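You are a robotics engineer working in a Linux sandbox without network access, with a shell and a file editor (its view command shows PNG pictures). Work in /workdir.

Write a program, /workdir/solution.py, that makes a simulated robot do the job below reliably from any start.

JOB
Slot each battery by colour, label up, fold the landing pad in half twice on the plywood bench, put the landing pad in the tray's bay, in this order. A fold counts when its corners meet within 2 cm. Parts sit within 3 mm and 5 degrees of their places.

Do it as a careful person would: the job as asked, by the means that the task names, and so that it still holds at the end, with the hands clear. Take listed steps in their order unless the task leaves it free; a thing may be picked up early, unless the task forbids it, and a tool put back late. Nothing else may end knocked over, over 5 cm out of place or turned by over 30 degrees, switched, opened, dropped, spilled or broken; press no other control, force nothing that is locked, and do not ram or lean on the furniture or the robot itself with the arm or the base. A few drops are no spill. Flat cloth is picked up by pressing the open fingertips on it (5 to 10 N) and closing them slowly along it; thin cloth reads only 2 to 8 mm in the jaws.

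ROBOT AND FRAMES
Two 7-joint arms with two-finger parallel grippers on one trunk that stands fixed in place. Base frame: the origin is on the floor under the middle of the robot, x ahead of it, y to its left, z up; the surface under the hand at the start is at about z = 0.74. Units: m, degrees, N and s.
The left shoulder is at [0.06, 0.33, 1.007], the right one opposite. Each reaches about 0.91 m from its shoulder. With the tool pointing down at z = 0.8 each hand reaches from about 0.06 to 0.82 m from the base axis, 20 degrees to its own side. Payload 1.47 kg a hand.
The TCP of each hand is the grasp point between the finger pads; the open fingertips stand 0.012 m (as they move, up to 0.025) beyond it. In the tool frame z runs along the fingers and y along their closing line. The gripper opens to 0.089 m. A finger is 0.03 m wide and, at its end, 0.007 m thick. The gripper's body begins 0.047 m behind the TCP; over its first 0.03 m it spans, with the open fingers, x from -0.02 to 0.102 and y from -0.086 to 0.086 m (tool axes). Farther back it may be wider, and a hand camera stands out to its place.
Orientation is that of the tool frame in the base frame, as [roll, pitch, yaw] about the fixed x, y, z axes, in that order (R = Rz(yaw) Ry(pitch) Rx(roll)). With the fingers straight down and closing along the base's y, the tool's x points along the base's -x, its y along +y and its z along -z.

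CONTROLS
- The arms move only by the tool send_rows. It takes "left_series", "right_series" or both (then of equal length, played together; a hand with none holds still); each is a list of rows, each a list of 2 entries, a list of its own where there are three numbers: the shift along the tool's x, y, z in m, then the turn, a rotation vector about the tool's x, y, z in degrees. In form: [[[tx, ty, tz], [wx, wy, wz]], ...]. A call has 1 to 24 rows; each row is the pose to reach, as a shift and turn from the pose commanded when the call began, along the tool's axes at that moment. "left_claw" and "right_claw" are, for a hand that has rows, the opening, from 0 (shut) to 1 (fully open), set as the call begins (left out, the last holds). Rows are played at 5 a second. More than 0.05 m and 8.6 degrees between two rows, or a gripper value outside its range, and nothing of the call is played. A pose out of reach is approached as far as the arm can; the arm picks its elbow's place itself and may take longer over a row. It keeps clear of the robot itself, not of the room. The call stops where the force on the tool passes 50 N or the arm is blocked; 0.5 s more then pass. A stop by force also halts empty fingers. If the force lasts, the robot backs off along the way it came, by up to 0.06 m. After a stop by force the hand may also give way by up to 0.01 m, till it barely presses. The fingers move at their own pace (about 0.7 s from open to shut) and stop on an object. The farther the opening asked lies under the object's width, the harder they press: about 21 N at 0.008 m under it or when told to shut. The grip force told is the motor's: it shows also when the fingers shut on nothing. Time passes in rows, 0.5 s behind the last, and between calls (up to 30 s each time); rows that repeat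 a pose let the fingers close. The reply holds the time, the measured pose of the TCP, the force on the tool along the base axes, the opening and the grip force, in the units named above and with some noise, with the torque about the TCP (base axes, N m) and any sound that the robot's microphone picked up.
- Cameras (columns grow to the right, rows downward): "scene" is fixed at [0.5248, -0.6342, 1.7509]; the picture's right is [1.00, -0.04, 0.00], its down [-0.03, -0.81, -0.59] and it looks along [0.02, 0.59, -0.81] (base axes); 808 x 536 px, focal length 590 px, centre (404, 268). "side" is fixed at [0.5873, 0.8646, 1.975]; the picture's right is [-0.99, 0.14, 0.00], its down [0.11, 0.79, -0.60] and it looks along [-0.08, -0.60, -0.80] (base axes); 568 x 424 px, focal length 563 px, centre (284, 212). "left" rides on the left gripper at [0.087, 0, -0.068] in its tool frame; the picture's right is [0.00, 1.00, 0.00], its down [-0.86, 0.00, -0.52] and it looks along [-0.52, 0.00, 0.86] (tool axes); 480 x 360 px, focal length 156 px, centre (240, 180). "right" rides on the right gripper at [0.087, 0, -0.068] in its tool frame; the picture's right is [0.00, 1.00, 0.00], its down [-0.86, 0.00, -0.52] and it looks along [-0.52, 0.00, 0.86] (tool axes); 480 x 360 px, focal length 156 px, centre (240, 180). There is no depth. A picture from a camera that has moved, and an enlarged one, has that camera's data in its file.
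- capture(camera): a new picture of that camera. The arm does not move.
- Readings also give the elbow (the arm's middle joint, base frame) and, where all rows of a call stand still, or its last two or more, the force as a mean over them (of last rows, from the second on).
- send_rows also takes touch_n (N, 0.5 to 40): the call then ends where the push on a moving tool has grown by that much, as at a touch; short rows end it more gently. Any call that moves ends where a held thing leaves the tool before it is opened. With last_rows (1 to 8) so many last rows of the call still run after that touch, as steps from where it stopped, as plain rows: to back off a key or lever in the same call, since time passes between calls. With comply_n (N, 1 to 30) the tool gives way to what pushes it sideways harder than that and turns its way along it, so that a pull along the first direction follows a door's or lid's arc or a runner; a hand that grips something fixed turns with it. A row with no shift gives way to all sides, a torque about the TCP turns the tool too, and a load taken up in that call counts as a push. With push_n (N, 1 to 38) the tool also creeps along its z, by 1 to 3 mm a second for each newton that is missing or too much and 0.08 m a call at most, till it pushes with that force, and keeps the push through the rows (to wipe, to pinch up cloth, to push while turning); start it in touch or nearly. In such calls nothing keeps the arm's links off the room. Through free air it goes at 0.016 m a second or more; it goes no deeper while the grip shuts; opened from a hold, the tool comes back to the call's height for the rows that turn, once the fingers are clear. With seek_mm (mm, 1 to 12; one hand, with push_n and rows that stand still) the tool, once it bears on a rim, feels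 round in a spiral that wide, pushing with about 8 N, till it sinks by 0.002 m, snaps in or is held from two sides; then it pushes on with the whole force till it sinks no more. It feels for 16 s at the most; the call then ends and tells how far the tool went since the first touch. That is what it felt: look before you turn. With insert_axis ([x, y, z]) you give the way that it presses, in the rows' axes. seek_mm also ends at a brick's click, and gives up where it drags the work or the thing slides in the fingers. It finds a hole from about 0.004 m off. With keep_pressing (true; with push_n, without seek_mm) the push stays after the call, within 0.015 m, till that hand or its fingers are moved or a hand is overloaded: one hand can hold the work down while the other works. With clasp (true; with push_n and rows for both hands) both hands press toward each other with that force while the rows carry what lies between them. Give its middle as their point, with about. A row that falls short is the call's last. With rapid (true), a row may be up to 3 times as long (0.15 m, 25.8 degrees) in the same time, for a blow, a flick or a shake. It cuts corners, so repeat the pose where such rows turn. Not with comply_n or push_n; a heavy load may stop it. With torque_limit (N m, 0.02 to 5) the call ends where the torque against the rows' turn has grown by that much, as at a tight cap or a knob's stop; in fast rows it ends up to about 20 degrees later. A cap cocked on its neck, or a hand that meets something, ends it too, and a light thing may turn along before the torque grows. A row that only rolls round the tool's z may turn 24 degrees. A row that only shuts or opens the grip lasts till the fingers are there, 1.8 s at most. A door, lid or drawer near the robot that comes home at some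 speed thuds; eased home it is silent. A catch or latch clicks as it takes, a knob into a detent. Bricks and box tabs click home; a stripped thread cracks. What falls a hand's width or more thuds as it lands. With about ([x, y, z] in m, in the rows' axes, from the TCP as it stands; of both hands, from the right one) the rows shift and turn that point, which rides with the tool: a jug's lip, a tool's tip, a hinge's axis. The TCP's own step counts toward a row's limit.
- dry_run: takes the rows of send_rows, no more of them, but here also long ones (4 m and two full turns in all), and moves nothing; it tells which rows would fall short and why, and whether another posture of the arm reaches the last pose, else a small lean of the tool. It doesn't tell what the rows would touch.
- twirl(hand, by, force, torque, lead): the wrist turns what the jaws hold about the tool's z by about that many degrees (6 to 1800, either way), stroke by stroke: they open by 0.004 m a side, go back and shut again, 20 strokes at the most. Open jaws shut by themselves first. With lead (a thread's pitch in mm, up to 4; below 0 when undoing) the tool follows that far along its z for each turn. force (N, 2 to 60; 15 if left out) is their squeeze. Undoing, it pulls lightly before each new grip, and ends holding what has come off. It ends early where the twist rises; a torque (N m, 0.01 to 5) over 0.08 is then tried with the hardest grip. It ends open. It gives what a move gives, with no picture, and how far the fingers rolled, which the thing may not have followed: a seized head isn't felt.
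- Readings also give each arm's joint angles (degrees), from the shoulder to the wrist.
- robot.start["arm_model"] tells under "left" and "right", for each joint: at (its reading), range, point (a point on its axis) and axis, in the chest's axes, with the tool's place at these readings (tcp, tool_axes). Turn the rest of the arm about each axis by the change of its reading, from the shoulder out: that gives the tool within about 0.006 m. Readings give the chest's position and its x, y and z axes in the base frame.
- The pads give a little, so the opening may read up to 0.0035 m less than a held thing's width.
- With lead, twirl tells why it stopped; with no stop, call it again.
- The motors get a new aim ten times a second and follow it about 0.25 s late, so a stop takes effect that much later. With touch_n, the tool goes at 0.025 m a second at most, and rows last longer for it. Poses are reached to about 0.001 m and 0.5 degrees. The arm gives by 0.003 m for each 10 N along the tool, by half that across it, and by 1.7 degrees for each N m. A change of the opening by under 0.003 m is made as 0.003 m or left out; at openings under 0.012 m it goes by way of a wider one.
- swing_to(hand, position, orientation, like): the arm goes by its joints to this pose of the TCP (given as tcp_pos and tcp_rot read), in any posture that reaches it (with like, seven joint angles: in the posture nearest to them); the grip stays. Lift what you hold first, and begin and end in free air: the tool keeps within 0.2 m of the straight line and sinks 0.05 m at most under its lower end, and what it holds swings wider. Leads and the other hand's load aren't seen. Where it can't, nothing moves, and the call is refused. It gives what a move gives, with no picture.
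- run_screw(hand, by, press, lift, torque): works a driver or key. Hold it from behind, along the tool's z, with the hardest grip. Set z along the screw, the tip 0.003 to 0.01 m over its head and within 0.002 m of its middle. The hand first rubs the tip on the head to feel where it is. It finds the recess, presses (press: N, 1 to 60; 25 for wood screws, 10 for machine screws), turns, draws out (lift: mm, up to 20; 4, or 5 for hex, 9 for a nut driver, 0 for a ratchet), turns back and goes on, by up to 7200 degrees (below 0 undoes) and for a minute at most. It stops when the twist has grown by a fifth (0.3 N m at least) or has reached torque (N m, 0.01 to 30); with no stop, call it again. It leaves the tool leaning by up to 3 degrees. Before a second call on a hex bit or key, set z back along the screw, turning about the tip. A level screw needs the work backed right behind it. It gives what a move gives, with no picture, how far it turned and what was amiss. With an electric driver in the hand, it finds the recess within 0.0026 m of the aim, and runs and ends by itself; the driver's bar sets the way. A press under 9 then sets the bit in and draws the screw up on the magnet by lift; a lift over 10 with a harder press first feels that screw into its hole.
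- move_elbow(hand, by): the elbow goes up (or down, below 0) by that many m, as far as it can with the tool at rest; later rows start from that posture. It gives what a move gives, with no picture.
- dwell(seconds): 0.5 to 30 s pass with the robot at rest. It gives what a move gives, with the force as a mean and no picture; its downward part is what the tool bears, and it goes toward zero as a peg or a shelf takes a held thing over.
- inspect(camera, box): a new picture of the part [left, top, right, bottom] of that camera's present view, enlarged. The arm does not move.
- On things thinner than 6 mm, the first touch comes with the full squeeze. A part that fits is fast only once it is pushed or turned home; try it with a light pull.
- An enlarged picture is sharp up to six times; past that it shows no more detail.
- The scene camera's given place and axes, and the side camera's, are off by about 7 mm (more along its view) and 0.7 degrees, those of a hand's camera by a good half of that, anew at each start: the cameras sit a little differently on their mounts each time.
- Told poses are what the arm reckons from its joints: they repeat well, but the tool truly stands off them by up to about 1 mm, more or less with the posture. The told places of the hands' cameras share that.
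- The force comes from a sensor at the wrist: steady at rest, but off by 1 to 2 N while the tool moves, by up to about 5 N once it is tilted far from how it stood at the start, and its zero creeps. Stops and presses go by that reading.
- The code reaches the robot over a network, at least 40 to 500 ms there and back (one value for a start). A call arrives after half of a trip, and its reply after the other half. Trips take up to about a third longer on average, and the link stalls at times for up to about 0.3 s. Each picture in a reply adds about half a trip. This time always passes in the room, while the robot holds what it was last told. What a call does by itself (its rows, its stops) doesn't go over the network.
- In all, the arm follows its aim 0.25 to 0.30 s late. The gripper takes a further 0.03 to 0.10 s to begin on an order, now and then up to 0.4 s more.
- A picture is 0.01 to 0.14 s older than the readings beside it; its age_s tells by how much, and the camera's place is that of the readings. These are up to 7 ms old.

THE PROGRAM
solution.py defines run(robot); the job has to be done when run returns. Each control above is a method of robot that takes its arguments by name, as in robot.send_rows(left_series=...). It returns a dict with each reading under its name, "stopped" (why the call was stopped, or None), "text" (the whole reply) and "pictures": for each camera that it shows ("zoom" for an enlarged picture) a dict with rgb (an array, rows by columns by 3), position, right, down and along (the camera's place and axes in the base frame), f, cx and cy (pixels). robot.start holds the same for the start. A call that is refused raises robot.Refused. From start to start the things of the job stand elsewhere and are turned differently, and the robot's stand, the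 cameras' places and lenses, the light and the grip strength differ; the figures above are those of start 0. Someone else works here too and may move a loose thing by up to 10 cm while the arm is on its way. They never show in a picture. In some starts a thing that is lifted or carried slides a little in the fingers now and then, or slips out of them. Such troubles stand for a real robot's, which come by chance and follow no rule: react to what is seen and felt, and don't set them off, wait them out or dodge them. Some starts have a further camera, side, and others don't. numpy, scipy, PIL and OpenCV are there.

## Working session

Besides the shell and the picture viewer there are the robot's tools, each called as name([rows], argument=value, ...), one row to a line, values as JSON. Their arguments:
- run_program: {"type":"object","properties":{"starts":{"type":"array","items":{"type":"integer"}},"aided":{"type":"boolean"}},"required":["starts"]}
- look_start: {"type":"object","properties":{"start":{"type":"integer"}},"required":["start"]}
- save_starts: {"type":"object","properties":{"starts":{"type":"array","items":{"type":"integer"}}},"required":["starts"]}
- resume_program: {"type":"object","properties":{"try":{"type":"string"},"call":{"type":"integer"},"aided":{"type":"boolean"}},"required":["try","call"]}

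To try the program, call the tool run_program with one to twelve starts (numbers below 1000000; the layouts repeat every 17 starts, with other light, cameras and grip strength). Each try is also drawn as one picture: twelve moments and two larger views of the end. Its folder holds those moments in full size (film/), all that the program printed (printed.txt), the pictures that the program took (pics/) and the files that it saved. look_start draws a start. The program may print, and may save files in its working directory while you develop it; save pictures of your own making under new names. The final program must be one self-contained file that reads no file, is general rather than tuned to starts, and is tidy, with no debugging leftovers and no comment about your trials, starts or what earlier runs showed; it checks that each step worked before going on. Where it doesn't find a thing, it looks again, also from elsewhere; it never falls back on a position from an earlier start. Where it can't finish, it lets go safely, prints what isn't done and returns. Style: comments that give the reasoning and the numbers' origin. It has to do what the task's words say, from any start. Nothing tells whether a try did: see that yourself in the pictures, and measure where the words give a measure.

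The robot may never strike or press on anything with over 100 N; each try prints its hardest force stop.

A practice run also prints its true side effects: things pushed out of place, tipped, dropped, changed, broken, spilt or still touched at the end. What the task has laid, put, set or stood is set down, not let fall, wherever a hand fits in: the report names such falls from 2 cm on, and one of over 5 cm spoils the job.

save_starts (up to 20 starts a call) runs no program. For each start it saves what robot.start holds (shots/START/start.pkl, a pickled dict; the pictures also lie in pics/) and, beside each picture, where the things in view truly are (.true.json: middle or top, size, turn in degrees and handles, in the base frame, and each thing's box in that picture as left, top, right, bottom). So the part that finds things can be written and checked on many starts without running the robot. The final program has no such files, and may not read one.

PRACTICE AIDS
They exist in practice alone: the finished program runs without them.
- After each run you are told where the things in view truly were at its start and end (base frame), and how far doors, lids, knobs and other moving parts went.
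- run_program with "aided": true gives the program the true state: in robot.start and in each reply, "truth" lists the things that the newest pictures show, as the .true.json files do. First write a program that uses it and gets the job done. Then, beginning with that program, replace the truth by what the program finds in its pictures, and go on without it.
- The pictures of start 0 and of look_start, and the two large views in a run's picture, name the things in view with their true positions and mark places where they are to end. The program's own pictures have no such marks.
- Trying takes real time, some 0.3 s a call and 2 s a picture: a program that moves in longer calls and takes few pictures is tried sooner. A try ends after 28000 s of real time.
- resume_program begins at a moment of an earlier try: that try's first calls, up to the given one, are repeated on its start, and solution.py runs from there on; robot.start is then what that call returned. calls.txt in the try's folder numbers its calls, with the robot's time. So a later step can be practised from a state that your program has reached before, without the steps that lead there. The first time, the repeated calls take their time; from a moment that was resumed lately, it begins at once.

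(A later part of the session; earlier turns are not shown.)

```bash
cd /workdir && cat src/d_packs.py src/f_main.py; echo ------; cat dev/y0.py dev/z2.py dev/k.py dev/v.sh build.sh dev/ps.sh dev/zz.sh dev/show.py dev/ov.py dev/wrap.py
```

```text
# ---------------------------------------------------------------- the packs

Tray = namedtuple("Tray", "pose chromas")
Grip = namedtuple("Grip", "hand pose width")

HOVER = BENCH + 0.11    # the fingertips clear a slotted pack by 4 cm; the camera sees 33 deg aslant
GRIP_BELOW_TOP = 0.016  # a slotted pack stands 19 mm out of the foam
CARRY_FLOOR = TRAY_RIM + 0.007   # a carried pack's underside: low, so that a slip does no harm
LANE_X = -0.075         # in the tray's frame: bare bench between the tray and the robot
# Places of the right camera, 0.3 m over the packs, that between them see all the bench aslant.
SURVEY = [(0.42, -0.03), (0.42, 0.17), (0.42, -0.3), (0.6, 0.05), (0.58, 0.22), (0.62, -0.25),
          (0.3, 0.0)]


def find_tray(arms):
    """Find the colour strips, and calibrate the right camera on them."""
    for xy in ((0.56, -0.25), (0.52, -0.45), (0.52, -0.05)):
        arms.swing("right", hand_pose(xy, 1.02, -180))
        hits = STRIPS.search(arms.look("right"), np.array(xy), 0.35, [FOAM], range(-42, 43, 3),
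                             cell=0.002)
        if not hits:
            continue
        stations = [camera_at(point_on(hits[0], *offset), yaw) for offset, yaw in (
            ((0, -0.06, 0.27), -270), ((0.02, 0, 0.19), -180), ((0.03, 0.15, 0.15), -90),
            ((0, 0.06, 0.27), -90))]
        pose = calibrate(arms, "right", STRIPS, hits[0], stations, (0.04, 0.16))
        if pose is not None:
            view = arms.look("right")
            return Tray(pose, [chroma(view.colour(pose, (-0.005, 0.005), (y - 0.02, y + 0.02)))
                               for y in SLOT_Y])
    raise Unfinished("I can't find the tray")


def survey(arms, tray, wanted, near=None):
    """Look from place after place till the wanted packs are seen: {slot: label pose}."""
    spots = SURVEY if near is None else [near[:2] + (-0.08, 0.12), near[:2] + (0.05, 0.15)] + SURVEY
    found = {}
    for x, y in spots:
        station = within_reach("right", camera_at(np.array([x, y, BENCH + 0.33]), -90))
        arms.travel("right", station, HOVER, opening=FULL_OPENING)
        view = arms.look("right")
        for pack in packs_in(view, view.place[:2] + (0.1, -0.08), 0.25, tray.chromas):
            found.setdefault(pack.slot, pack.label)
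        if set(wanted) <= set(found):
            break
    return {slot: found[slot] for slot in wanted if slot in found}


def calibrate_left(arms, labels):
    """Calibrate the left camera on the label that is nearest to it. True if that worked."""
    label = min(labels.values(), key=lambda pose: np.linalg.norm(pose[:2] - SHOULDER["left"]))
    stations = [camera_at(label[:3] + (-0.1, -0.04, 0.2), 90)]
    stations += [hand_pose(label, HOVER, yaw) for yaw in (90, 180, 270)]
    arms.park("right")
    done = calibrate(arms, "left", LABEL, label, stations, 0.05) is not None
    arms.park("left")
    return done


def outside(points, pose, xs, ys):
    """How far the nearest of some points lies outside a rectangle in the frame of a pose."""
    x, y, _ = ((points - pose[:3]) @ axes_of(np.r_[pose[:4], 0]).T).T
    return np.maximum(np.maximum(xs[0] - x, x - xs[1]), np.maximum(ys[0] - y, y - ys[1])).min()


def finger_room(grip, tray, others):
    """The gap between the open fingers (30 by 7 mm) and the tray or the other packs."""
    half = grip.width / 2 + 0.007
    corners = [(x, y, TIP) for x in (-0.015, 0, 0.015) for y in (-half - 0.007, -half, half, half + 0.007)]
    points = grip.pose[:3] + attitude(grip.pose).apply(corners)
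    gaps = [outside(points, np.r_[middle_of(label), label[3:]], (-0.031, 0.031), (-0.017, 0.017))
            for label in others]
    if grip.pose[2] - TIP < FOAM:
        gaps.append(outside(points, tray.pose, TRAY_X, TRAY_Y))
    return min(gaps, default=1.0)


def grips_on(label):
    """All grips on a pack. The first is the one for slotting: right hand, upright, across it.

    The others only serve to bring it nearer: by its ends, with the left hand, or leaning round
    the jaws' closing line, which keeps the pads flat on the pack and adds up to 0.14 m of reach.
    """
    top = middle_of(label)
    for lean, hand, turn in product((0, 20, 35), ("right", "left"), (0, 180, 90, 270)):
        yaw = 90 * SIDE[hand] + wrapped(label[3] - 90, 180) + SIDE[hand] * turn
        yaw = SIDE[hand] * (SIDE[hand] * yaw % 360)
        if abs(yaw) < 300:
            pose = hand_pose(top, 0, yaw, leaning(lean, yaw + 180))
            pose[:3] = top - (0, 0, GRIP_BELOW_TOP) - attitude(pose).apply([0, 0, TIP])
            yield Grip(hand, pose, PACK[0] if turn % 180 else PACK[1])


def choose_grip(label, tray, others):
    """The first grip within reach that has room for the fingers, and its place in that order."""
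    grips = [(rank, grip) for rank, grip in enumerate(grips_on(label))
             if overreach(grip.hand, grip.pose) < 0]
    if not grips:
        raise Unfinished("a pack lies out of reach")
    return max(grips, key=lambda item: (min(finger_room(item[1], tray, others), 0.001), -item[0]))


def look_closely(arms, tray, slot, label):
    """The label's exact pose, seen from the right hand hovering over it; None if it is gone."""
    yaw = -90 + wrapped(label[3] - 90, 180)
    station = hand_pose(middle_of(label), HOVER + label[2] - BENCH - PACK[2], yaw)
    if overreach("right", station) > 0:
        station = within_reach("right", hand_pose(station, station[2] + 0.03, -90))
    arms.travel("right", station, HOVER, opening=0.048)
    view = arms.look("right", label, 0.06)
    for pack in packs_in(view, label, 0.04, tray.chromas, (BENCH, POCKET_FLOOR, FOAM)):
        if pack.slot == slot:
            pose, support, _ = LABEL.fit(view, pack.label, (0, 1, 2, 3, 4))
            if abs(pose[2] - BENCH - PACK[2]) < 0.003:
                pose, support, _ = LABEL.fit(view, np.r_[pose[:2], BENCH + PACK[2], pose[3], 0])
            return pose if support >= 10 else None
    return None


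def take(arms, grip):
    """Lower the open fingers round a pack and shut them. True if they hold its width."""
    hand, above = grip.hand, at_height(grip.pose, grip.pose[2] + 0.03)
    arms.travel(hand, above, max(HOVER, above[2]), opening=grip.width + 0.014)
    if not arms.move(hand, grip.pose, grip.pose, touch_n=4):
        arms.set_opening(hand, 0)
        if abs(arms.width(hand) - grip.width) < 0.004:
            return True
    let_go(arms, hand, grip.width)
    return False


def let_go(arms, hand, width):
    arms.set_opening(hand, width + 0.011)
    arms.move(hand, at_height(arms.aims[hand], max(HOVER, arms.aims[hand][2] + 0.03)))


def set_down(arms, grip):
    """Lower the held pack till the bench takes it, and let go."""
    if arms.width(grip.hand) > 0.02:
        arms.move(grip.hand, at_height(arms.aims[grip.hand], BENCH + 0.035), step=0.005, touch_n=3)
    let_go(arms, grip.hand, grip.width)


def bring_nearer(arms, tray, grip, label):
    """Move a pack that is awkward to take onto the lane. Returns where it should be now."""
    spot = point_on(tray.pose, LANE_X - 0.02, TRAY_Y[1])
    if grip.hand == "left":
        spot[1] = max(spot[1], -0.15)
        arms.park("right")
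    if take(arms, grip):
        high = at_height(grip.pose, grip.pose[2] + POCKET_FLOOR + PACK[2] + 0.008 - (label[2] - PACK[2]))
        there = high + np.r_[spot[:2] - middle_of(label)[:2], np.zeros(4)]
        arms.move(grip.hand, high, np.r_[there[0], high[1:]], there, step=0.03)
        label = label + np.r_[arms.pose(grip.hand)[:2] - grip.pose[:2], np.zeros(3)]
        label[2] = BENCH + PACK[2]
        set_down(arms, grip)
    if grip.hand == "left":
        arms.park("left")
    return label


def seated(tray_pose, slot, floor=POCKET_FLOOR):
    """The label's pose when the pack is on this floor at its pocket, readable from the robot."""
    pocket = point_on(tray_pose, POCKET_X, SLOT_Y[slot] - LABEL_OFFSET)
    return np.r_[pocket[:2], floor + PACK[2], tray_pose[3] - 90, 0]


class Held:
    """A pack in the right hand. The jaws square and centre it; the hover told the rest."""

    def __init__(self, arms, label):
        self.arms, pose = arms, arms.pose("right")
        self.turn = round((label[3] - pose[3]) / 180) * 180
        self.offset = attitude(pose).inv().apply(label[:3] - pose[:3]) * (1, 0, 1)

    def label(self):
        pose = self.arms.pose("right")
        return np.r_[pose[:3] + attitude(pose).apply(self.offset), pose[3] + self.turn, 0]

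    def hand_for(self, label):
        pose = hand_pose(label, label[2], (label[3] - self.turn) % 360 - 360)
        pose[:3] -= attitude(pose).apply(self.offset)
        return pose

    def look(self):
        """A view of the pack and what is below it; None if it has slid or is gone."""
        if self.arms.width("right") < 0.02:
            return None
        expected = self.label()
        view = self.arms.look("right", expected, 0.06)
        seen, support, _ = LABEL.fit(view, expected, (0, 1), (0.003, 0.002, 0.0015))
        along, across, _ = attitude(self.arms.pose("right")).inv().apply(seen[:3] - expected[:3])
        if support < 8 or abs(along) > 0.0015 or abs(across) > 0.002:
            return None
        # Sideways it can't have moved: that is the camera's own error, which the strips share.
        self.offset[1] += across
        return view


def carry_and_insert(arms, tray, slot, held):
    """Carry the held pack along the lane and lower it into its pocket. True if it went in."""
    over = held.hand_for(seated(tray.pose, slot, CARRY_FLOOR))
    lane = hand_pose(point_on(tray.pose, LANE_X, SLOT_Y[slot]), over[2], over[3])
    start = at_height(arms.aims["right"], max(over[2], arms.aims["right"][2] + 0.02))
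    corner = hand_pose((lane[0], start[1]), start[2], lane[3])
    if arms.move("right", start, corner, lane, step=0.03) or held.look() is None:
        return False
    top = held.hand_for(seated(tray.pose, slot, FOAM + 0.005))
    stopped = arms.move("right", over, top, step=0.03)
    for _ in range(3):
        view = None if stopped else held.look()
        if view is None:
            break
        # Strips seen more aslant than 42 degrees are partly behind the fingers.
        pose, support, _ = STRIPS.fit(view, tray.pose, (0, 1), cone=42)
        if support < 5:
            break
        top = held.hand_for(seated(pose, slot, FOAM + 0.005))
        bottom = held.hand_for(seated(pose, slot))
        arms.move("right", top, top)
        arms.move("right", at_height(bottom, bottom[2] - 0.003), step=0.003, touch_n=3)
        if arms.pose("right")[2] < bottom[2] + 0.004:
            let_go(arms, "right", PACK[1])
            return True
        stopped = arms.move("right", top)
    if arms.width("right") > 0.02:
        high = over[2] + 0.015
        arms.move("right", at_height(arms.aims["right"], high), at_height(lane, high), step=0.03)
    return False


def is_slotted(tray, slot, label):
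    """Within 2.5 mm and 4 degrees of its place, a little inside what the job allows."""
    goal = seated(tray.pose, slot)
    return (label is not None and abs(wrapped(label[3] - goal[3], 180)) < 4 and abs(label[4]) < 4
            and np.abs(middle_of(label) - middle_of(goal)).max() < 0.0025)


def refind_tray(arms, tray):
    """The tray as it stands now: it is light, and a touch can shift it."""
    arms.travel("right", camera_at(point_on(tray.pose, -0.02, 0.1, 0.22), -90), HOVER)
    view = arms.look("right", tray.pose, (0.1, 0.2))
    hits = STRIPS.search(view, tray.pose, 0.12, [FOAM], tray.pose[3] + np.arange(-30, 31, 2),
                         cell=0.0015)
    return tray._replace(pose=STRIPS.fit(view, hits[0])[0]) if hits else find_tray(arms)


def slot_one(arms, tray, slot, labels):
    """One try at one pack. Updates labels with where it was last seen; True once it is in."""
    label = look_closely(arms, tray, slot, labels[slot])
    if label is None:
        labels.update(survey(arms, tray, [slot], labels[slot]))
        return False
    labels[slot] = label
    if is_slotted(tray, slot, label):
        return True
    rank, grip = choose_grip(label, tray, [labels[k] for k in labels if k != slot])
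    if rank > 0 or abs(label[4]) > 2:
        labels[slot] = bring_nearer(arms, tray, grip, label)
    elif take(arms, grip):
        held = Held(arms, label)
        if carry_and_insert(arms, tray, slot, held):
            labels[slot] = seated(tray.pose, slot)
            return is_slotted(tray, slot, look_closely(arms, tray, slot, labels[slot]))
        labels[slot] = np.r_[held.label()[:2], BENCH + PACK[2], held.label()[3:]]
        set_down(arms, grip)
    return False


def slot_packs(arms, tray):
    """Slot all four packs, the nearest first so that none is carried over another."""
    slots = range(len(SLOT_Y))
    for _ in range(3):
        labels = survey(arms, tray, slots)
        if labels and calibrate_left(arms, labels):
            break
    else:
        raise Unfinished("I can't make out the packs")
    todo = list(slots)
    for _ in range(30):
        if not todo:
            return tray
        labels.update(survey(arms, tray, [k for k in todo if k not in labels]) if set(todo) - set(labels) else {})
        seen = [k for k in todo if k in labels]
        if not seen:
            break
        slot = min(seen, key=lambda k: labels[k][0])
        if slot_one(arms, tray, slot, labels):
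            todo.remove(slot)
        else:
            tray = refind_tray(arms, tray)
    raise Unfinished(f"{len(todo)} of the packs aren't in their slots")




def run(robot):
    arms = Arms(robot)
    try:
        arms.swing("left", hand_pose((0.36, 0.45), 1.0, 90))
        tray = slot_packs(arms, find_tray(arms))
        near = fold_to_right(arms, fold_toward_robot(arms, hem_place(arms)))
        stow_pad(arms, tray, near)
        arms.park("right")
    except Unfinished as trouble:
        print("Not done:", trouble)
------
TRACE = []
def padlog(arms, tag, cam='scene'):
    if 'truth' not in PROXY.start: return
    arms.robot.capture(camera=cam)
    t = true('landing')
    if t is None: log('@@', tag, 'none'); return
    C = np.array(t['own_corners'])
    D = lambda a, b, n=3: round(1000 * np.linalg.norm((C[a] - C[b])[:n]))
    turn = SKEW if D(2, 3) > 100 or C[3, 1] > 0.15 else 45 + np.degrees(np.arctan2(*(np.array(t['centre'][:2]) - C[:, :2].mean(axis=0))[::-1]))
    r = lambda v: (1000 * np.r_[frame(turn) @ v[:2], v[2]]).round().astype(int).tolist()
    mm = lambda p: (p * 1000).round().astype(int).tolist()
    if D(2, 3) > 100: log('@@', tag, 'R', r(C[1] - C[2]), 'L', r(C[0] - C[3]), 'C2', mm(C[2]), 'C3', mm(C[3]))
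    else: log('@@', tag, *[f'C{k} {r(C[k] - C[3])}' for k in (0, 1, 2)], 'MAX', max(D(a, b) for a in range(4) for b in range(4)), 'xy', max(D(a, b, 2) for a in range(4) for b in range(4)), 'C3', mm(C[3]), 'open', t['lies_open'], 'top', t['top_z'])
    return C
def _after(name, tag=None):
    if name not in globals(): return
    f = globals()[name]
    def w(arms, *a, **k):
        if name == 'pat': padlog(arms, 'before_pat')
        r = f(arms, *a, **k); padlog(arms, tag or name); return r
    globals()[name] = w
for _n, _t in dict(draw_nearer='DN', fold_toward_robot='F1', fold_to_left='F2', slide_to_edge='SL', pat='pat', lay_in_bay='BAY').items(): _after(_n, _t)
_pinch = pinch
def pinch(arms, poses, *a, **k):
    _pinch(arms, poses, *a, **k); log('@@ w', *[round(1000 * arms.width(h), 1) for h in poses])
_has = has_shape
def has_shape(o, size):
    r = _has(o, size); log('   shape', o.middle, o.size, round(o.turn, 1), round(o.area / np.prod(o.size), 3), r); return r
_be = bench_edge
def bench_edge(arms):
    r = _be(arms); log('@@ edge', round(r * 1000, 1)); return r
def quick(robot):
    arms, start = resumed(robot)
    arms.swing("left", hand_pose((0.36, 0.45), 1.0, 90)); arms.swing("right", hand_pose((0.36, -0.35), 1.0, -90))
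    t = true('grey')['centre']
    return arms, start, Tray(np.array([t[0] - 0.164, t[1], FOAM, 0, 0]), None)
def corners_now(arms, cam='left'):
    arms.robot.capture(camera=cam); return np.array(true('landing')['own_corners'])
def joints(arms, tag):
    log('@@ J', tag, *[(np.round(arms.reply[h + '_joint angles']).astype(int).tolist(), ((arms.pose(h) - arms.aims[h]) * [1e3, 1e3, 1e3, 1, 1, 1]).round().astype(int).tolist()) for h in SIDE], arms.reply['stopped'])
def jaws(arms, hand='left', r=0.04):
    p = arms.pose(hand)
    arms.look(hand, p[:3] + attitude(p).apply([0.015, 0, 0.018]), r)
def side_view(arms, xy, hand='left', r=0.035):
    d, n = frame(SKEW)
    arms.travel(hand, hand_pose(xy - 0.02 * d, 0.80, SKEW, leaning(32, SKEW)), 0.85, opening=FULL_OPENING)
    arms.look(hand, np.r_[xy, 0.748], r)
def note(arms, tag, corners=None):
    if 'truth' not in PROXY.start: return
    mm = lambda p: (np.array(p) * 1000).round().astype(int).tolist()
    if tag in ('edge', 'T1', 'draped'):
        C = corners_now(arms, 'left'); k = (3, 2) if tag == 'draped' else (0, 1)
        log('@@', tag, *[mm(C[i] - (0, 0, BENCH)) for i in k], *([] if corners is None else ['err'] + [None if c is None else mm(c - C[i, :2]) for c, i in zip(corners, k)]), 'w', *[round(1000 * arms.width(h), 1) for h in SIDE])
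        if tag == 'T1': jaws(arms, 'left'); jaws(arms, 'right')
    else: padlog(arms, tag, 'right')
def DEV(robot):
    globals().update(V)
    arms, start, tray = quick(robot)
    globals().update({k: v[start] for k, v in V.items() if isinstance(v, dict)})
    edge = bench_edge(arms)
    fold_toward_robot(arms, edge)
    arms.park('right')
    look_down(arms, 'left', np.array([0.4, 0.08]), 180)
KNOWN = [([0.646, -0.225], 21, {'left': [-0.0014, 0.0023, -0.003, 0.0515, -0.0955, -0.287], 'right': [0.0025, -0.0006, -0.0004, 0.643, -0.1038, 0.0307], 'scene': [0.0, 0.0, 0.0, 0.0, 0.0, 0.0]}), ([0.621, -0.187], 18, {'left': [-0.0008, 0.0004, -0.0022, 0.1914, -0.1512, 0.41], 'right': [0.0009, 0.0024, 0.01, 0.1438, -0.1806, -0.1316], 'scene': [0.0, 0.0, 0.0, 0.0, 0.0, 0.0]}), ([0.656, -0.137], 27, {'left': [-0.0, -0.0013, 0.0092, 0.3508, -0.1342, 0.0451], 'right': [-0.0016, -0.0024, -0.0041, -0.0153, -0.1267, 0.256], 'scene': [0.0, 0.0, 0.0, 0.0, 0.0, 0.0]}), ([0.628, -0.166], 26, {'left': [0.0043, 0.0033, 0.0032, 0.5757, -0.2583, -0.1058], 'right': [-0.0016, -0.0001, 0.0018, 0.2049, -0.2499, -0.0151], 'scene': [0.0, 0.0, 0.0, 0.0, 0.0, 0.0]}), ([0.632, -0.166], 22, {'left': [0.0019, 0.002, 0.0033, 0.8674, -0.2291, -0.0953], 'right': [0.0007, 0.0043, 0.0063, 0.4351, -0.0892, 0.3081], 'scene': [0.0, 0.0, 0.0, 0.0, 0.0, 0.0]}), ([0.635, -0.203], 23, {'left': [0.0008, 0.0028, 0.0014, -0.0814, -0.1843, -0.118], 'right': [0.0041, 0.0002, -0.0015, 0.2811, -0.324, 0.3959], 'scene': [0.0, 0.0, 0.0, 0.0, 0.0, 0.0]}), ([0.624, -0.235], 33, {'left': [0.0049, 0.0001, -0.0012, 0.0151, -0.1709, -0.3779], 'right': [-0.0027, -0.0012, -0.0051, 0.0977, -0.2125, 0.2446], 'scene': [0.0, 0.0, 0.0, 0.0, 0.0, 0.0]}), ([0.667, -0.139], 31, {'left': [-0.0037, -0.0007, 0.0004, -0.0938, -0.1683, -0.1658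], 'right': [-0.0021, -0.0011, 0.0041, -0.1201, -0.2799, 0.156], 'scene': [0.0, 0.0, 0.0, 0.0, 0.0, 0.0]})]

def resumed(robot):
    arms = Arms(robot); robot.capture(camera='scene')
    g = true('green')['centre'][:2]
    _, start, m = min(KNOWN, key=lambda r: np.linalg.norm(np.subtract(r[0], g)))
    arms.mounts = {k: np.array(v) for k, v in m.items()}
    PROXY.start['truth'] = PROXY.truth
    return arms, start

#!/bin/bash
cd /workdir; echo "V = dict($2)" > dev/var.py; ./build.sh dev dev/y0.py dev/k.py $(for f in ${1//,/ }; do echo dev/$f.py; done) dev/var.py
#!/bin/bash
# build.sh final | dev [extra.py...]
cd /workdir
if [ "$1" = final ]; then cat src/*.py > solution.py; else shift; cat src/*.py "$@" dev/wrap.py dev/trace.py > solution.py; fi
cd /tmp && python -c "import sys; sys.path.insert(0,'/workdir'); import solution"
#!/bin/bash
# compact pad summary
W=400 /workdir/dev/pl.sh $1 "${2:-@@|Unfinished:|STOP[^:]*: the (arm|held)|STOP.*force|Error|Refused}" | sed -E 's/ open [0-9.]+//; s/@@ //' | cut -c1-130 | awk '/^==/{printf "\n%s ",$2; next} NF{printf "| %s ", $0}'; echo
#!/bin/bash
# zz.sh run cols regex starts...: enlarged pictures of several starts
cd /workdir; r=$1; c=$2; re=$3; shift 3; a=""
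for s in "$@"; do d=${r}_start$s; a="$a $d:$(grep inspect runs/$d/log.txt | grep -E "$re" | sed -E 's/#([0-9]+).*/\1/' | paste -sd,)"; done
python dev/show.py $c $a
import sys; sys.path.insert(0,'/workdir/dev')
from util import *
# show.py cols run:n,n,n run:n ...
ims=[]
for a in sys.argv[2:]:
    r,ns=a.split(':'); P=pickle.load(open(f'/workdir/runs/{r}/pics.pkl','rb'))
    for n in (sorted(P) if ns=='all' else map(int,ns.split(','))):
        im=P[n]['pic']['rgb'].copy(); im=cv2.resize(im,(480,int(480*im.shape[0]/im.shape[1])),interpolation=cv2.INTER_AREA); cv2.putText(im,f'{r} #{n}',(3,14),0,0.45,(0,255,255)); ims.append(im)
grid(ims,int(sys.argv[1]))
import sys; sys.path.insert(0,'/workdir/dev')
from util import *
exec(open('/workdir/src/a_head.py').read()+open('/workdir/src/b_vision.py').read())
exec(open('/workdir/dev/k.py').read().split('\n')[0])
ims=[]
for a in sys.argv[2:]:
    run,ns=a.split(':'); P=pics(run); st=int(run.split('start')[1])
    M=[m for _,s,m in KNOWN if s==st]
    for n in map(int,ns.split(',')):
        v=View(P[n]['pic'],np.array(M[0][P[n]['cam']]) if M else np.zeros(6),np.ones(3)); im=P[n]['pic']['rgb'].copy()
        T=[t for k in (n,n-1) if k in P for t in P[k]['truth'] if t['name'].startswith('landing')]
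        C=np.array(T[0]['own_corners']); print(n,C[1],C[2])
        for k,p in enumerate(v.project(C)):
            if abs(p).max()<2000: cv2.circle(im,tuple(int(q) for q in p),4,(0,255,255),1); cv2.putText(im,str(k),(int(p[0])+5,int(p[1])),0,0.5,(0,255,255))
        ims.append(im)
grid(ims,int(sys.argv[1]),w=400)


# ======================= dev wrapper (not part of the final program)
import pickle as _pk, traceback as _tb, builtins as _bi
np.set_printoptions(precision=4, suppress=True, linewidth=220)
_LOG = open('log.txt', 'w')
def log(*a):
    _bi.print(*a, file=_LOG); _LOG.flush()
class _Proxy:
    def __init__(s, robot):
        s._r = robot; s.start = dict(robot.start); s.Refused = robot.Refused; s.n = 0; s.pics = {}; s.truth = robot.start.get('truth')
    def __getattr__(s, name):
        def call(**kw):
            import sys
            f = sys._getframe(1); chain = []
            while f and f.f_code.co_name != 'run' and len(chain) < 8:
                chain.append(f.f_code.co_name); f = f.f_back
            r = getattr(s._r, name)(**kw); s.n += 1
            if 'truth' in r: s.truth = r['truth']
            where = '<'.join(c for c in chain if c not in ('play', 'go', 'move', 'travel', 'w', 'slot_one', 'slot_packs'))
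            if r.get('pictures'):
                for k, p in r['pictures'].items(): s.pics[s.n] = dict(pic=p, cam=kw.get('camera'), truth=r.get('truth'), where=where)
                log(f'#{s.n} {name} {kw} [{where}]')
            elif 'time_s' in r:
                hs = [h for h in ('left', 'right') if h+'_series' in kw or kw.get('hand') == h]
                opt = {k: (round(v, 2) if isinstance(v, float) else v) for k, v in kw.items() if not k.endswith('series') and k not in ('like', 'position', 'orientation', 'hand')}
                log(f"#{s.n} {r['time_s']} {name if name != 'send_rows' else ''} [{where}] {opt}", *[f"{h[0]}: {r[h+'_tcp_pos']} {r[h+'_tcp_rot']} F{r[h+'_ft_force']} w{r[h+'_grip_width']}/{r[h+'_finger_force']}" for h in hs], ('STOP ' + str(r['stopped'])[11:75]) if r['stopped'] else '', r.get('sound', '') or '')
                if 'sound' in r['text']: log('      SOUND', [t for t in r['text'].split(chr(10)) if 'sound' in t])
            return r
        return call
def true(name):
    for t in PROXY.truth or []:
        if t['name'].startswith(name): return t
_run = run
def run(robot):
    global PROXY
    PROXY = _Proxy(robot)
    try:
        (DEV if 'DEV' in globals() else _run)(PROXY)
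    except BaseException:
        log(_tb.format_exc()); _bi.print(_tb.format_exc()[-150:])
    finally:
        _pk.dump(PROXY.pics, open('pics.pkl', 'wb'))
```

```bash
cd /workdir && dev/ps.sh 082; ls runs | grep ^082; ls runs/082_start18; cat dev/pl.sh; cat dev/util.py; cat dev/trace.py
```

```text
082_start18 | edge 221.5 | edge [209,162,1] [235,-167,1] err [2,2] None w 64.7 64.7 | edge [217,163,1] [224,-170,1] err [2,1] [2,-1] w 64.7 64.7 | #40 65.3  [follow<take_at_edge<take_near_corners<fold_toward_robot<DEV] {} l: [0.2337,0.1433,0.7775] [-138.0,0.0,-89.9] F[0.0,-0.4 | T1 [225,159,0] [222,-169,7] w 2.0 1.6 | draped [448,232,1] [231,0,1] err [-84,-26] [3,0] w 2.0 1.6 | F1 R [22,-28,0] L [-65,-4,0] C2 [202,-2,739] C3 [438,225,741] 
082_start21 | edge 219.5 | <run_path>.Unfinished: I cant make out the landing pads corners 
082_start27 | edge 219.5 | <run_path>.Unfinished: I cant make out the landing pads corners 
082_start31 | edge 221.5 | edge [202,160,-24] [246,-163,1] err [-3,-16] None w 64.8 64.8 | <run_path>.Unfinished: I cant make out the landing pads corners 
082_start18
082_start21
082_start27
082_start31
calls.txt
film
film.png
log.txt
pics
pics.pkl
printed.txt
solution.py
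#!/bin/bash
# pl.sh run [pattern]
for d in $(ls -d /workdir/runs/$1_start* | sort -t t -k 3 -n); do echo "== ${d##*/}"; grep -E "${2:-^\{|@@|   corner|   shape|   width|Unfinished:|STOP[^:]*: the (arm|held)|Error}" $d/log.txt | grep -vE '@@ (flat|before2)' | sed -E "s/ c \[[^]]*\]//; s/, /,/g; s/'//g" | cut -c1-${W:-170}; done
import pickle, glob, numpy as np, cv2
np.set_printoptions(precision=4, suppress=True, linewidth=200)
def load(pat='011'):
    return {int(f.split('start')[1].split('/')[0]): pickle.load(open(f,'rb')) for f in sorted(glob.glob(f'/workdir/runs/{pat}_start*/data.pkl'))}
def truth(D, name):
    for T in [D['start']['truth']]+[d['truth'] for d in D['data']]:
        for t in T:
            if t['name']==name: return t
def grid(ims, cols, out='/tmp/a.png', w=None):
    ims=[np.dstack([i]*3) if i.ndim==2 else i for i in ims]
    ims=[np.clip(i,0,255).astype(np.uint8) for i in ims]
    if w: ims=[cv2.resize(i,(w,int(i.shape[0]*w/i.shape[1])),interpolation=cv2.INTER_AREA) for i in ims]
    h=max(i.shape[0] for i in ims); w=max(i.shape[1] for i in ims)
    M=np.zeros((h*((len(ims)+cols-1)//cols), w*cols,3),np.uint8)
    for k,i in enumerate(ims): M[k//cols*h:k//cols*h+i.shape[0], k%cols*w:k%cols*w+i.shape[1]]=i
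    cv2.imwrite(out, M[...,::-1])
def pics(run):
    return pickle.load(open(f'/workdir/runs/{run}/pics.pkl','rb'))
def _short(v):
    if isinstance(v, View): return 'View'
    if isinstance(v, np.ndarray): return str(v) if v.size < 30 else f'arr{v.shape}'
    if isinstance(v, (Arms,)): return ''
    if isinstance(v, dict): return '{'+', '.join(f'{k}: {_short(x)}' for k, x in v.items())+'}'
    if type(v).__name__ == 'Tray': return 'Tray'+_short(v.pose)
    if isinstance(v, (list, tuple)): return '('+', '.join(_short(x) for x in v[:8])+')'
    if isinstance(v, float): return f'{v:.4f}'
    return str(v)[:80]
def _trace(name, owner=None):
    g = globals()
    if owner is None and name not in g: return
    f = getattr(owner, name) if owner else g[name]
    def w(*a, **k):
        r = f(*a, **k); log('  >>', name, _short(r)); return r
    w.__name__ = name
    setattr(owner, name, w) if owner else g.__setitem__(name, w)
for _n in TRACE if 'TRACE' in globals() else ('find_tray survey calibrate look_closely choose_grip take bring_nearer carry_and_insert is_slotted refind_tray'.split()): _trace(_n)
if 'TRACE' not in globals():
    _fit = Mark.fit
    def _fit2(self, view, pose, *a, **k):
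        r = _fit(self, view, pose, *a, **k); log('     fit', 'L' if self is LABEL else 'S', (r[0]-pose)*[1e3,1e3,1e3,1,1], r[1]); return r
    Mark.fit = _fit2
```

```bash
cd /workdir && rm -f /tmp/a.png; python dev/show.py 4 082_start21:all 082_start31:all && grep -E "^#" runs/082_start31/log.txt | cut -c1-220 | head -40
```

```text
#1 capture {'camera': 'scene'} [resumed<quick<DEV]
#2 2.6 swing_to [swing<quick<DEV] {} l: [0.3595, 0.4503, 0.9997] [180.0, -0.2, -89.9] F[0.1, 0.2, -0.1] w0.0888/0.0  
#3 5.1 swing_to [swing<quick<DEV] {} r: [0.3603, -0.35, 0.9999] [179.9, -0.2, 89.9] F[-0.1, 0.4, 0.3] w0.0888/0.1  
#4 8.0  [bench_edge<bench_edge<DEV] {} r: [0.2996, -0.1082, 0.971] [-180.0, 0.1, 90.0] F[-0.4, 0.2, 0.3] w0.0888/0.1  
#5 capture {'camera': 'right'} [look<bench_edge<bench_edge<DEV]
#6 inspect {'camera': 'right', 'box': [155, 63, 289, 164]} [look<bench_edge<bench_edge<DEV]
#7 11.8  [park<bench_edge<bench_edge<DEV] {} r: [0.3602, -0.449, 1.0005] [-180.0, 0.2, 90.1] F[0.0, 0.1, 0.2] w0.0888/0.1  
#8 15.2  [spread_pad<take_near_corners<fold_toward_robot] {'left_claw': 1.0} l: [0.5936, 0.1995, 1.0515] [-179.7, 0.0, 0.2] F[0.5, 0.1, -0.1] w0.0888/0.0  
#9 capture {'camera': 'left'} [look<spread_pad<take_near_corners<fold_toward_robot<DEV]
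#10 17.8  [slide<take_near_corners<fold_toward_robot] {'left_claw': 0.9} l: [0.4887, 0.2474, 0.7999] [-179.9, -0.1, -9.0] F[0.1, 0.3, 0.3] w0.08/0.1  
#11 19.3  [slide<take_near_corners<fold_toward_robot<DEV] {} l: [0.4886, 0.2474, 0.7608] [-179.9, -0.1, -9.0] F[0.0, 0.0, 0.4] w0.08/0.2  
#12 20.6  [press<slide<take_near_corners<fold_toward_robot<DEV] {'push_n': 5, 'left_claw': 0.9} l: [0.4888, 0.2473, 0.7568] [180.0, -0.2, -9.0] F[-0.5, 0.4, 3.7] w0.0804/0.8  
#13 25.8  [slide<take_near_corners<fold_toward_robot<DEV] {'push_n': 5} l: [0.2849, 0.0003, 0.7564] [-179.7, 0.0, -0.1] F[0.9, 1.3, 4.3] w0.0808/1.5  
#14 27.1  [slide<take_near_corners<fold_toward_robot<DEV] {'push_n': 5} l: [0.246, -0.0008, 0.7565] [179.9, -0.3, -0.1] F[1.5, 0.0, 6.2] w0.0808/1.4  
#15 28.8  [slide<take_near_corners<fold_toward_robot<DEV] {} l: [0.2435, -0.0001, 0.8482] [-179.9, -0.1, -0.2] F[-0.1, 0.1, -0.1] w0.08/0.1  
#16 35.3  [follow<hover_at_edge<take_near_corners<fold_toward_robot<DEV] {'left_claw': 0.73, 'right_claw': 0.73} l: [0.2006, 0.1456, 0.8006] [-152.1, 0.0, -90.1] F[-0.1, -0.1, 0.1] w0.0648/0.0 r: [0.1997, -0.1447, 0.8026
#17 capture {'camera': 'left'} [look<corner_near<take_near_corners<fold_toward_robot<DEV]
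#18 inspect {'camera': 'left', 'box': [219, 152, 358, 256]} [look<corner_near<take_near_corners<fold_toward_robot<DEV]
#19 capture {'camera': 'right'} [look<corner_near<take_near_corners<fold_toward_robot<DEV]
#20 inspect {'camera': 'right', 'box': [124, 151, 266, 257]} [look<corner_near<take_near_corners<fold_toward_robot<DEV]
#21 capture {'camera': 'left'} [corners_now<note<take_near_corners<fold_toward_robot<DEV]
#22 39.9  [park<take_near_corners<fold_toward_robot] {} r: [0.3601, -0.4498, 0.9999] [-179.9, -0.1, 90.4] F[-0.3, 0.1, -0.1] w0.0648/0.3  
#23 44.4  [spread_pad<take_near_corners<fold_toward_robot] {'left_claw': 1.0} l: [0.3577, -0.0002, 1.0499] [-179.8, 0.3, 0.1] F[-0.4, -0.1, -0.5] w0.0888/0.1  
#24 capture {'camera': 'left'} [look<spread_pad<take_near_corners<fold_toward_robot<DEV]
#25 47.1  [spread_pad<take_near_corners<fold_toward_robot] {'left_claw': 1.0} l: [0.5934, 0.1996, 1.0504] [-179.8, 0.3, -0.2] F[-0.1, 0.1, 0.3] w0.0888/0.1  
#26 capture {'camera': 'left'} [look<spread_pad<take_near_corners<fold_toward_robot<DEV]
#27 49.1  [spread_pad<take_near_corners<fold_toward_robot] {'left_claw': 1.0} l: [0.5132, 0.3003, 1.0506] [180.0, 0.0, 0.0] F[-0.1, 0.3, -0.1] w0.0888/0.0  
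#28 capture {'camera': 'left'} [look<spread_pad<take_near_corners<fold_toward_robot<DEV]
#29 51.0  [spread_pad<take_near_corners<fold_toward_robot] {'left_claw': 1.0} l: [0.6137, 0.3798, 1.0503] [-179.9, 0.2, 0.0] F[-0.1, 0.3, -0.1] w0.0888/0.1  
#30 capture {'camera': 'left'} [look<spread_pad<take_near_corners<fold_toward_robot<DEV]
#31 54.0  [spread_pad<take_near_corners<fold_toward_robot] {'left_claw': 1.0} l: [0.5922, 0.0198, 1.0509] [-179.8, 0.0, 0.1] F[-0.2, 0.3, 0.0] w0.0888/0.0  
#32 capture {'camera': 'left'} [look<spread_pad<take_near_corners<fold_toward_robot<DEV]
#33 56.3  [spread_pad<take_near_corners<fold_toward_robot] {'left_claw': 1.0} l: [0.4129, 0.1499, 1.051] [179.9, -0.2, -0.1] F[-0.5, 0.2, -0.2] w0.0888/0.1  
#34 capture {'camera': 'left'} [look<spread_pad<take_near_corners<fold_toward_robot<DEV]
```

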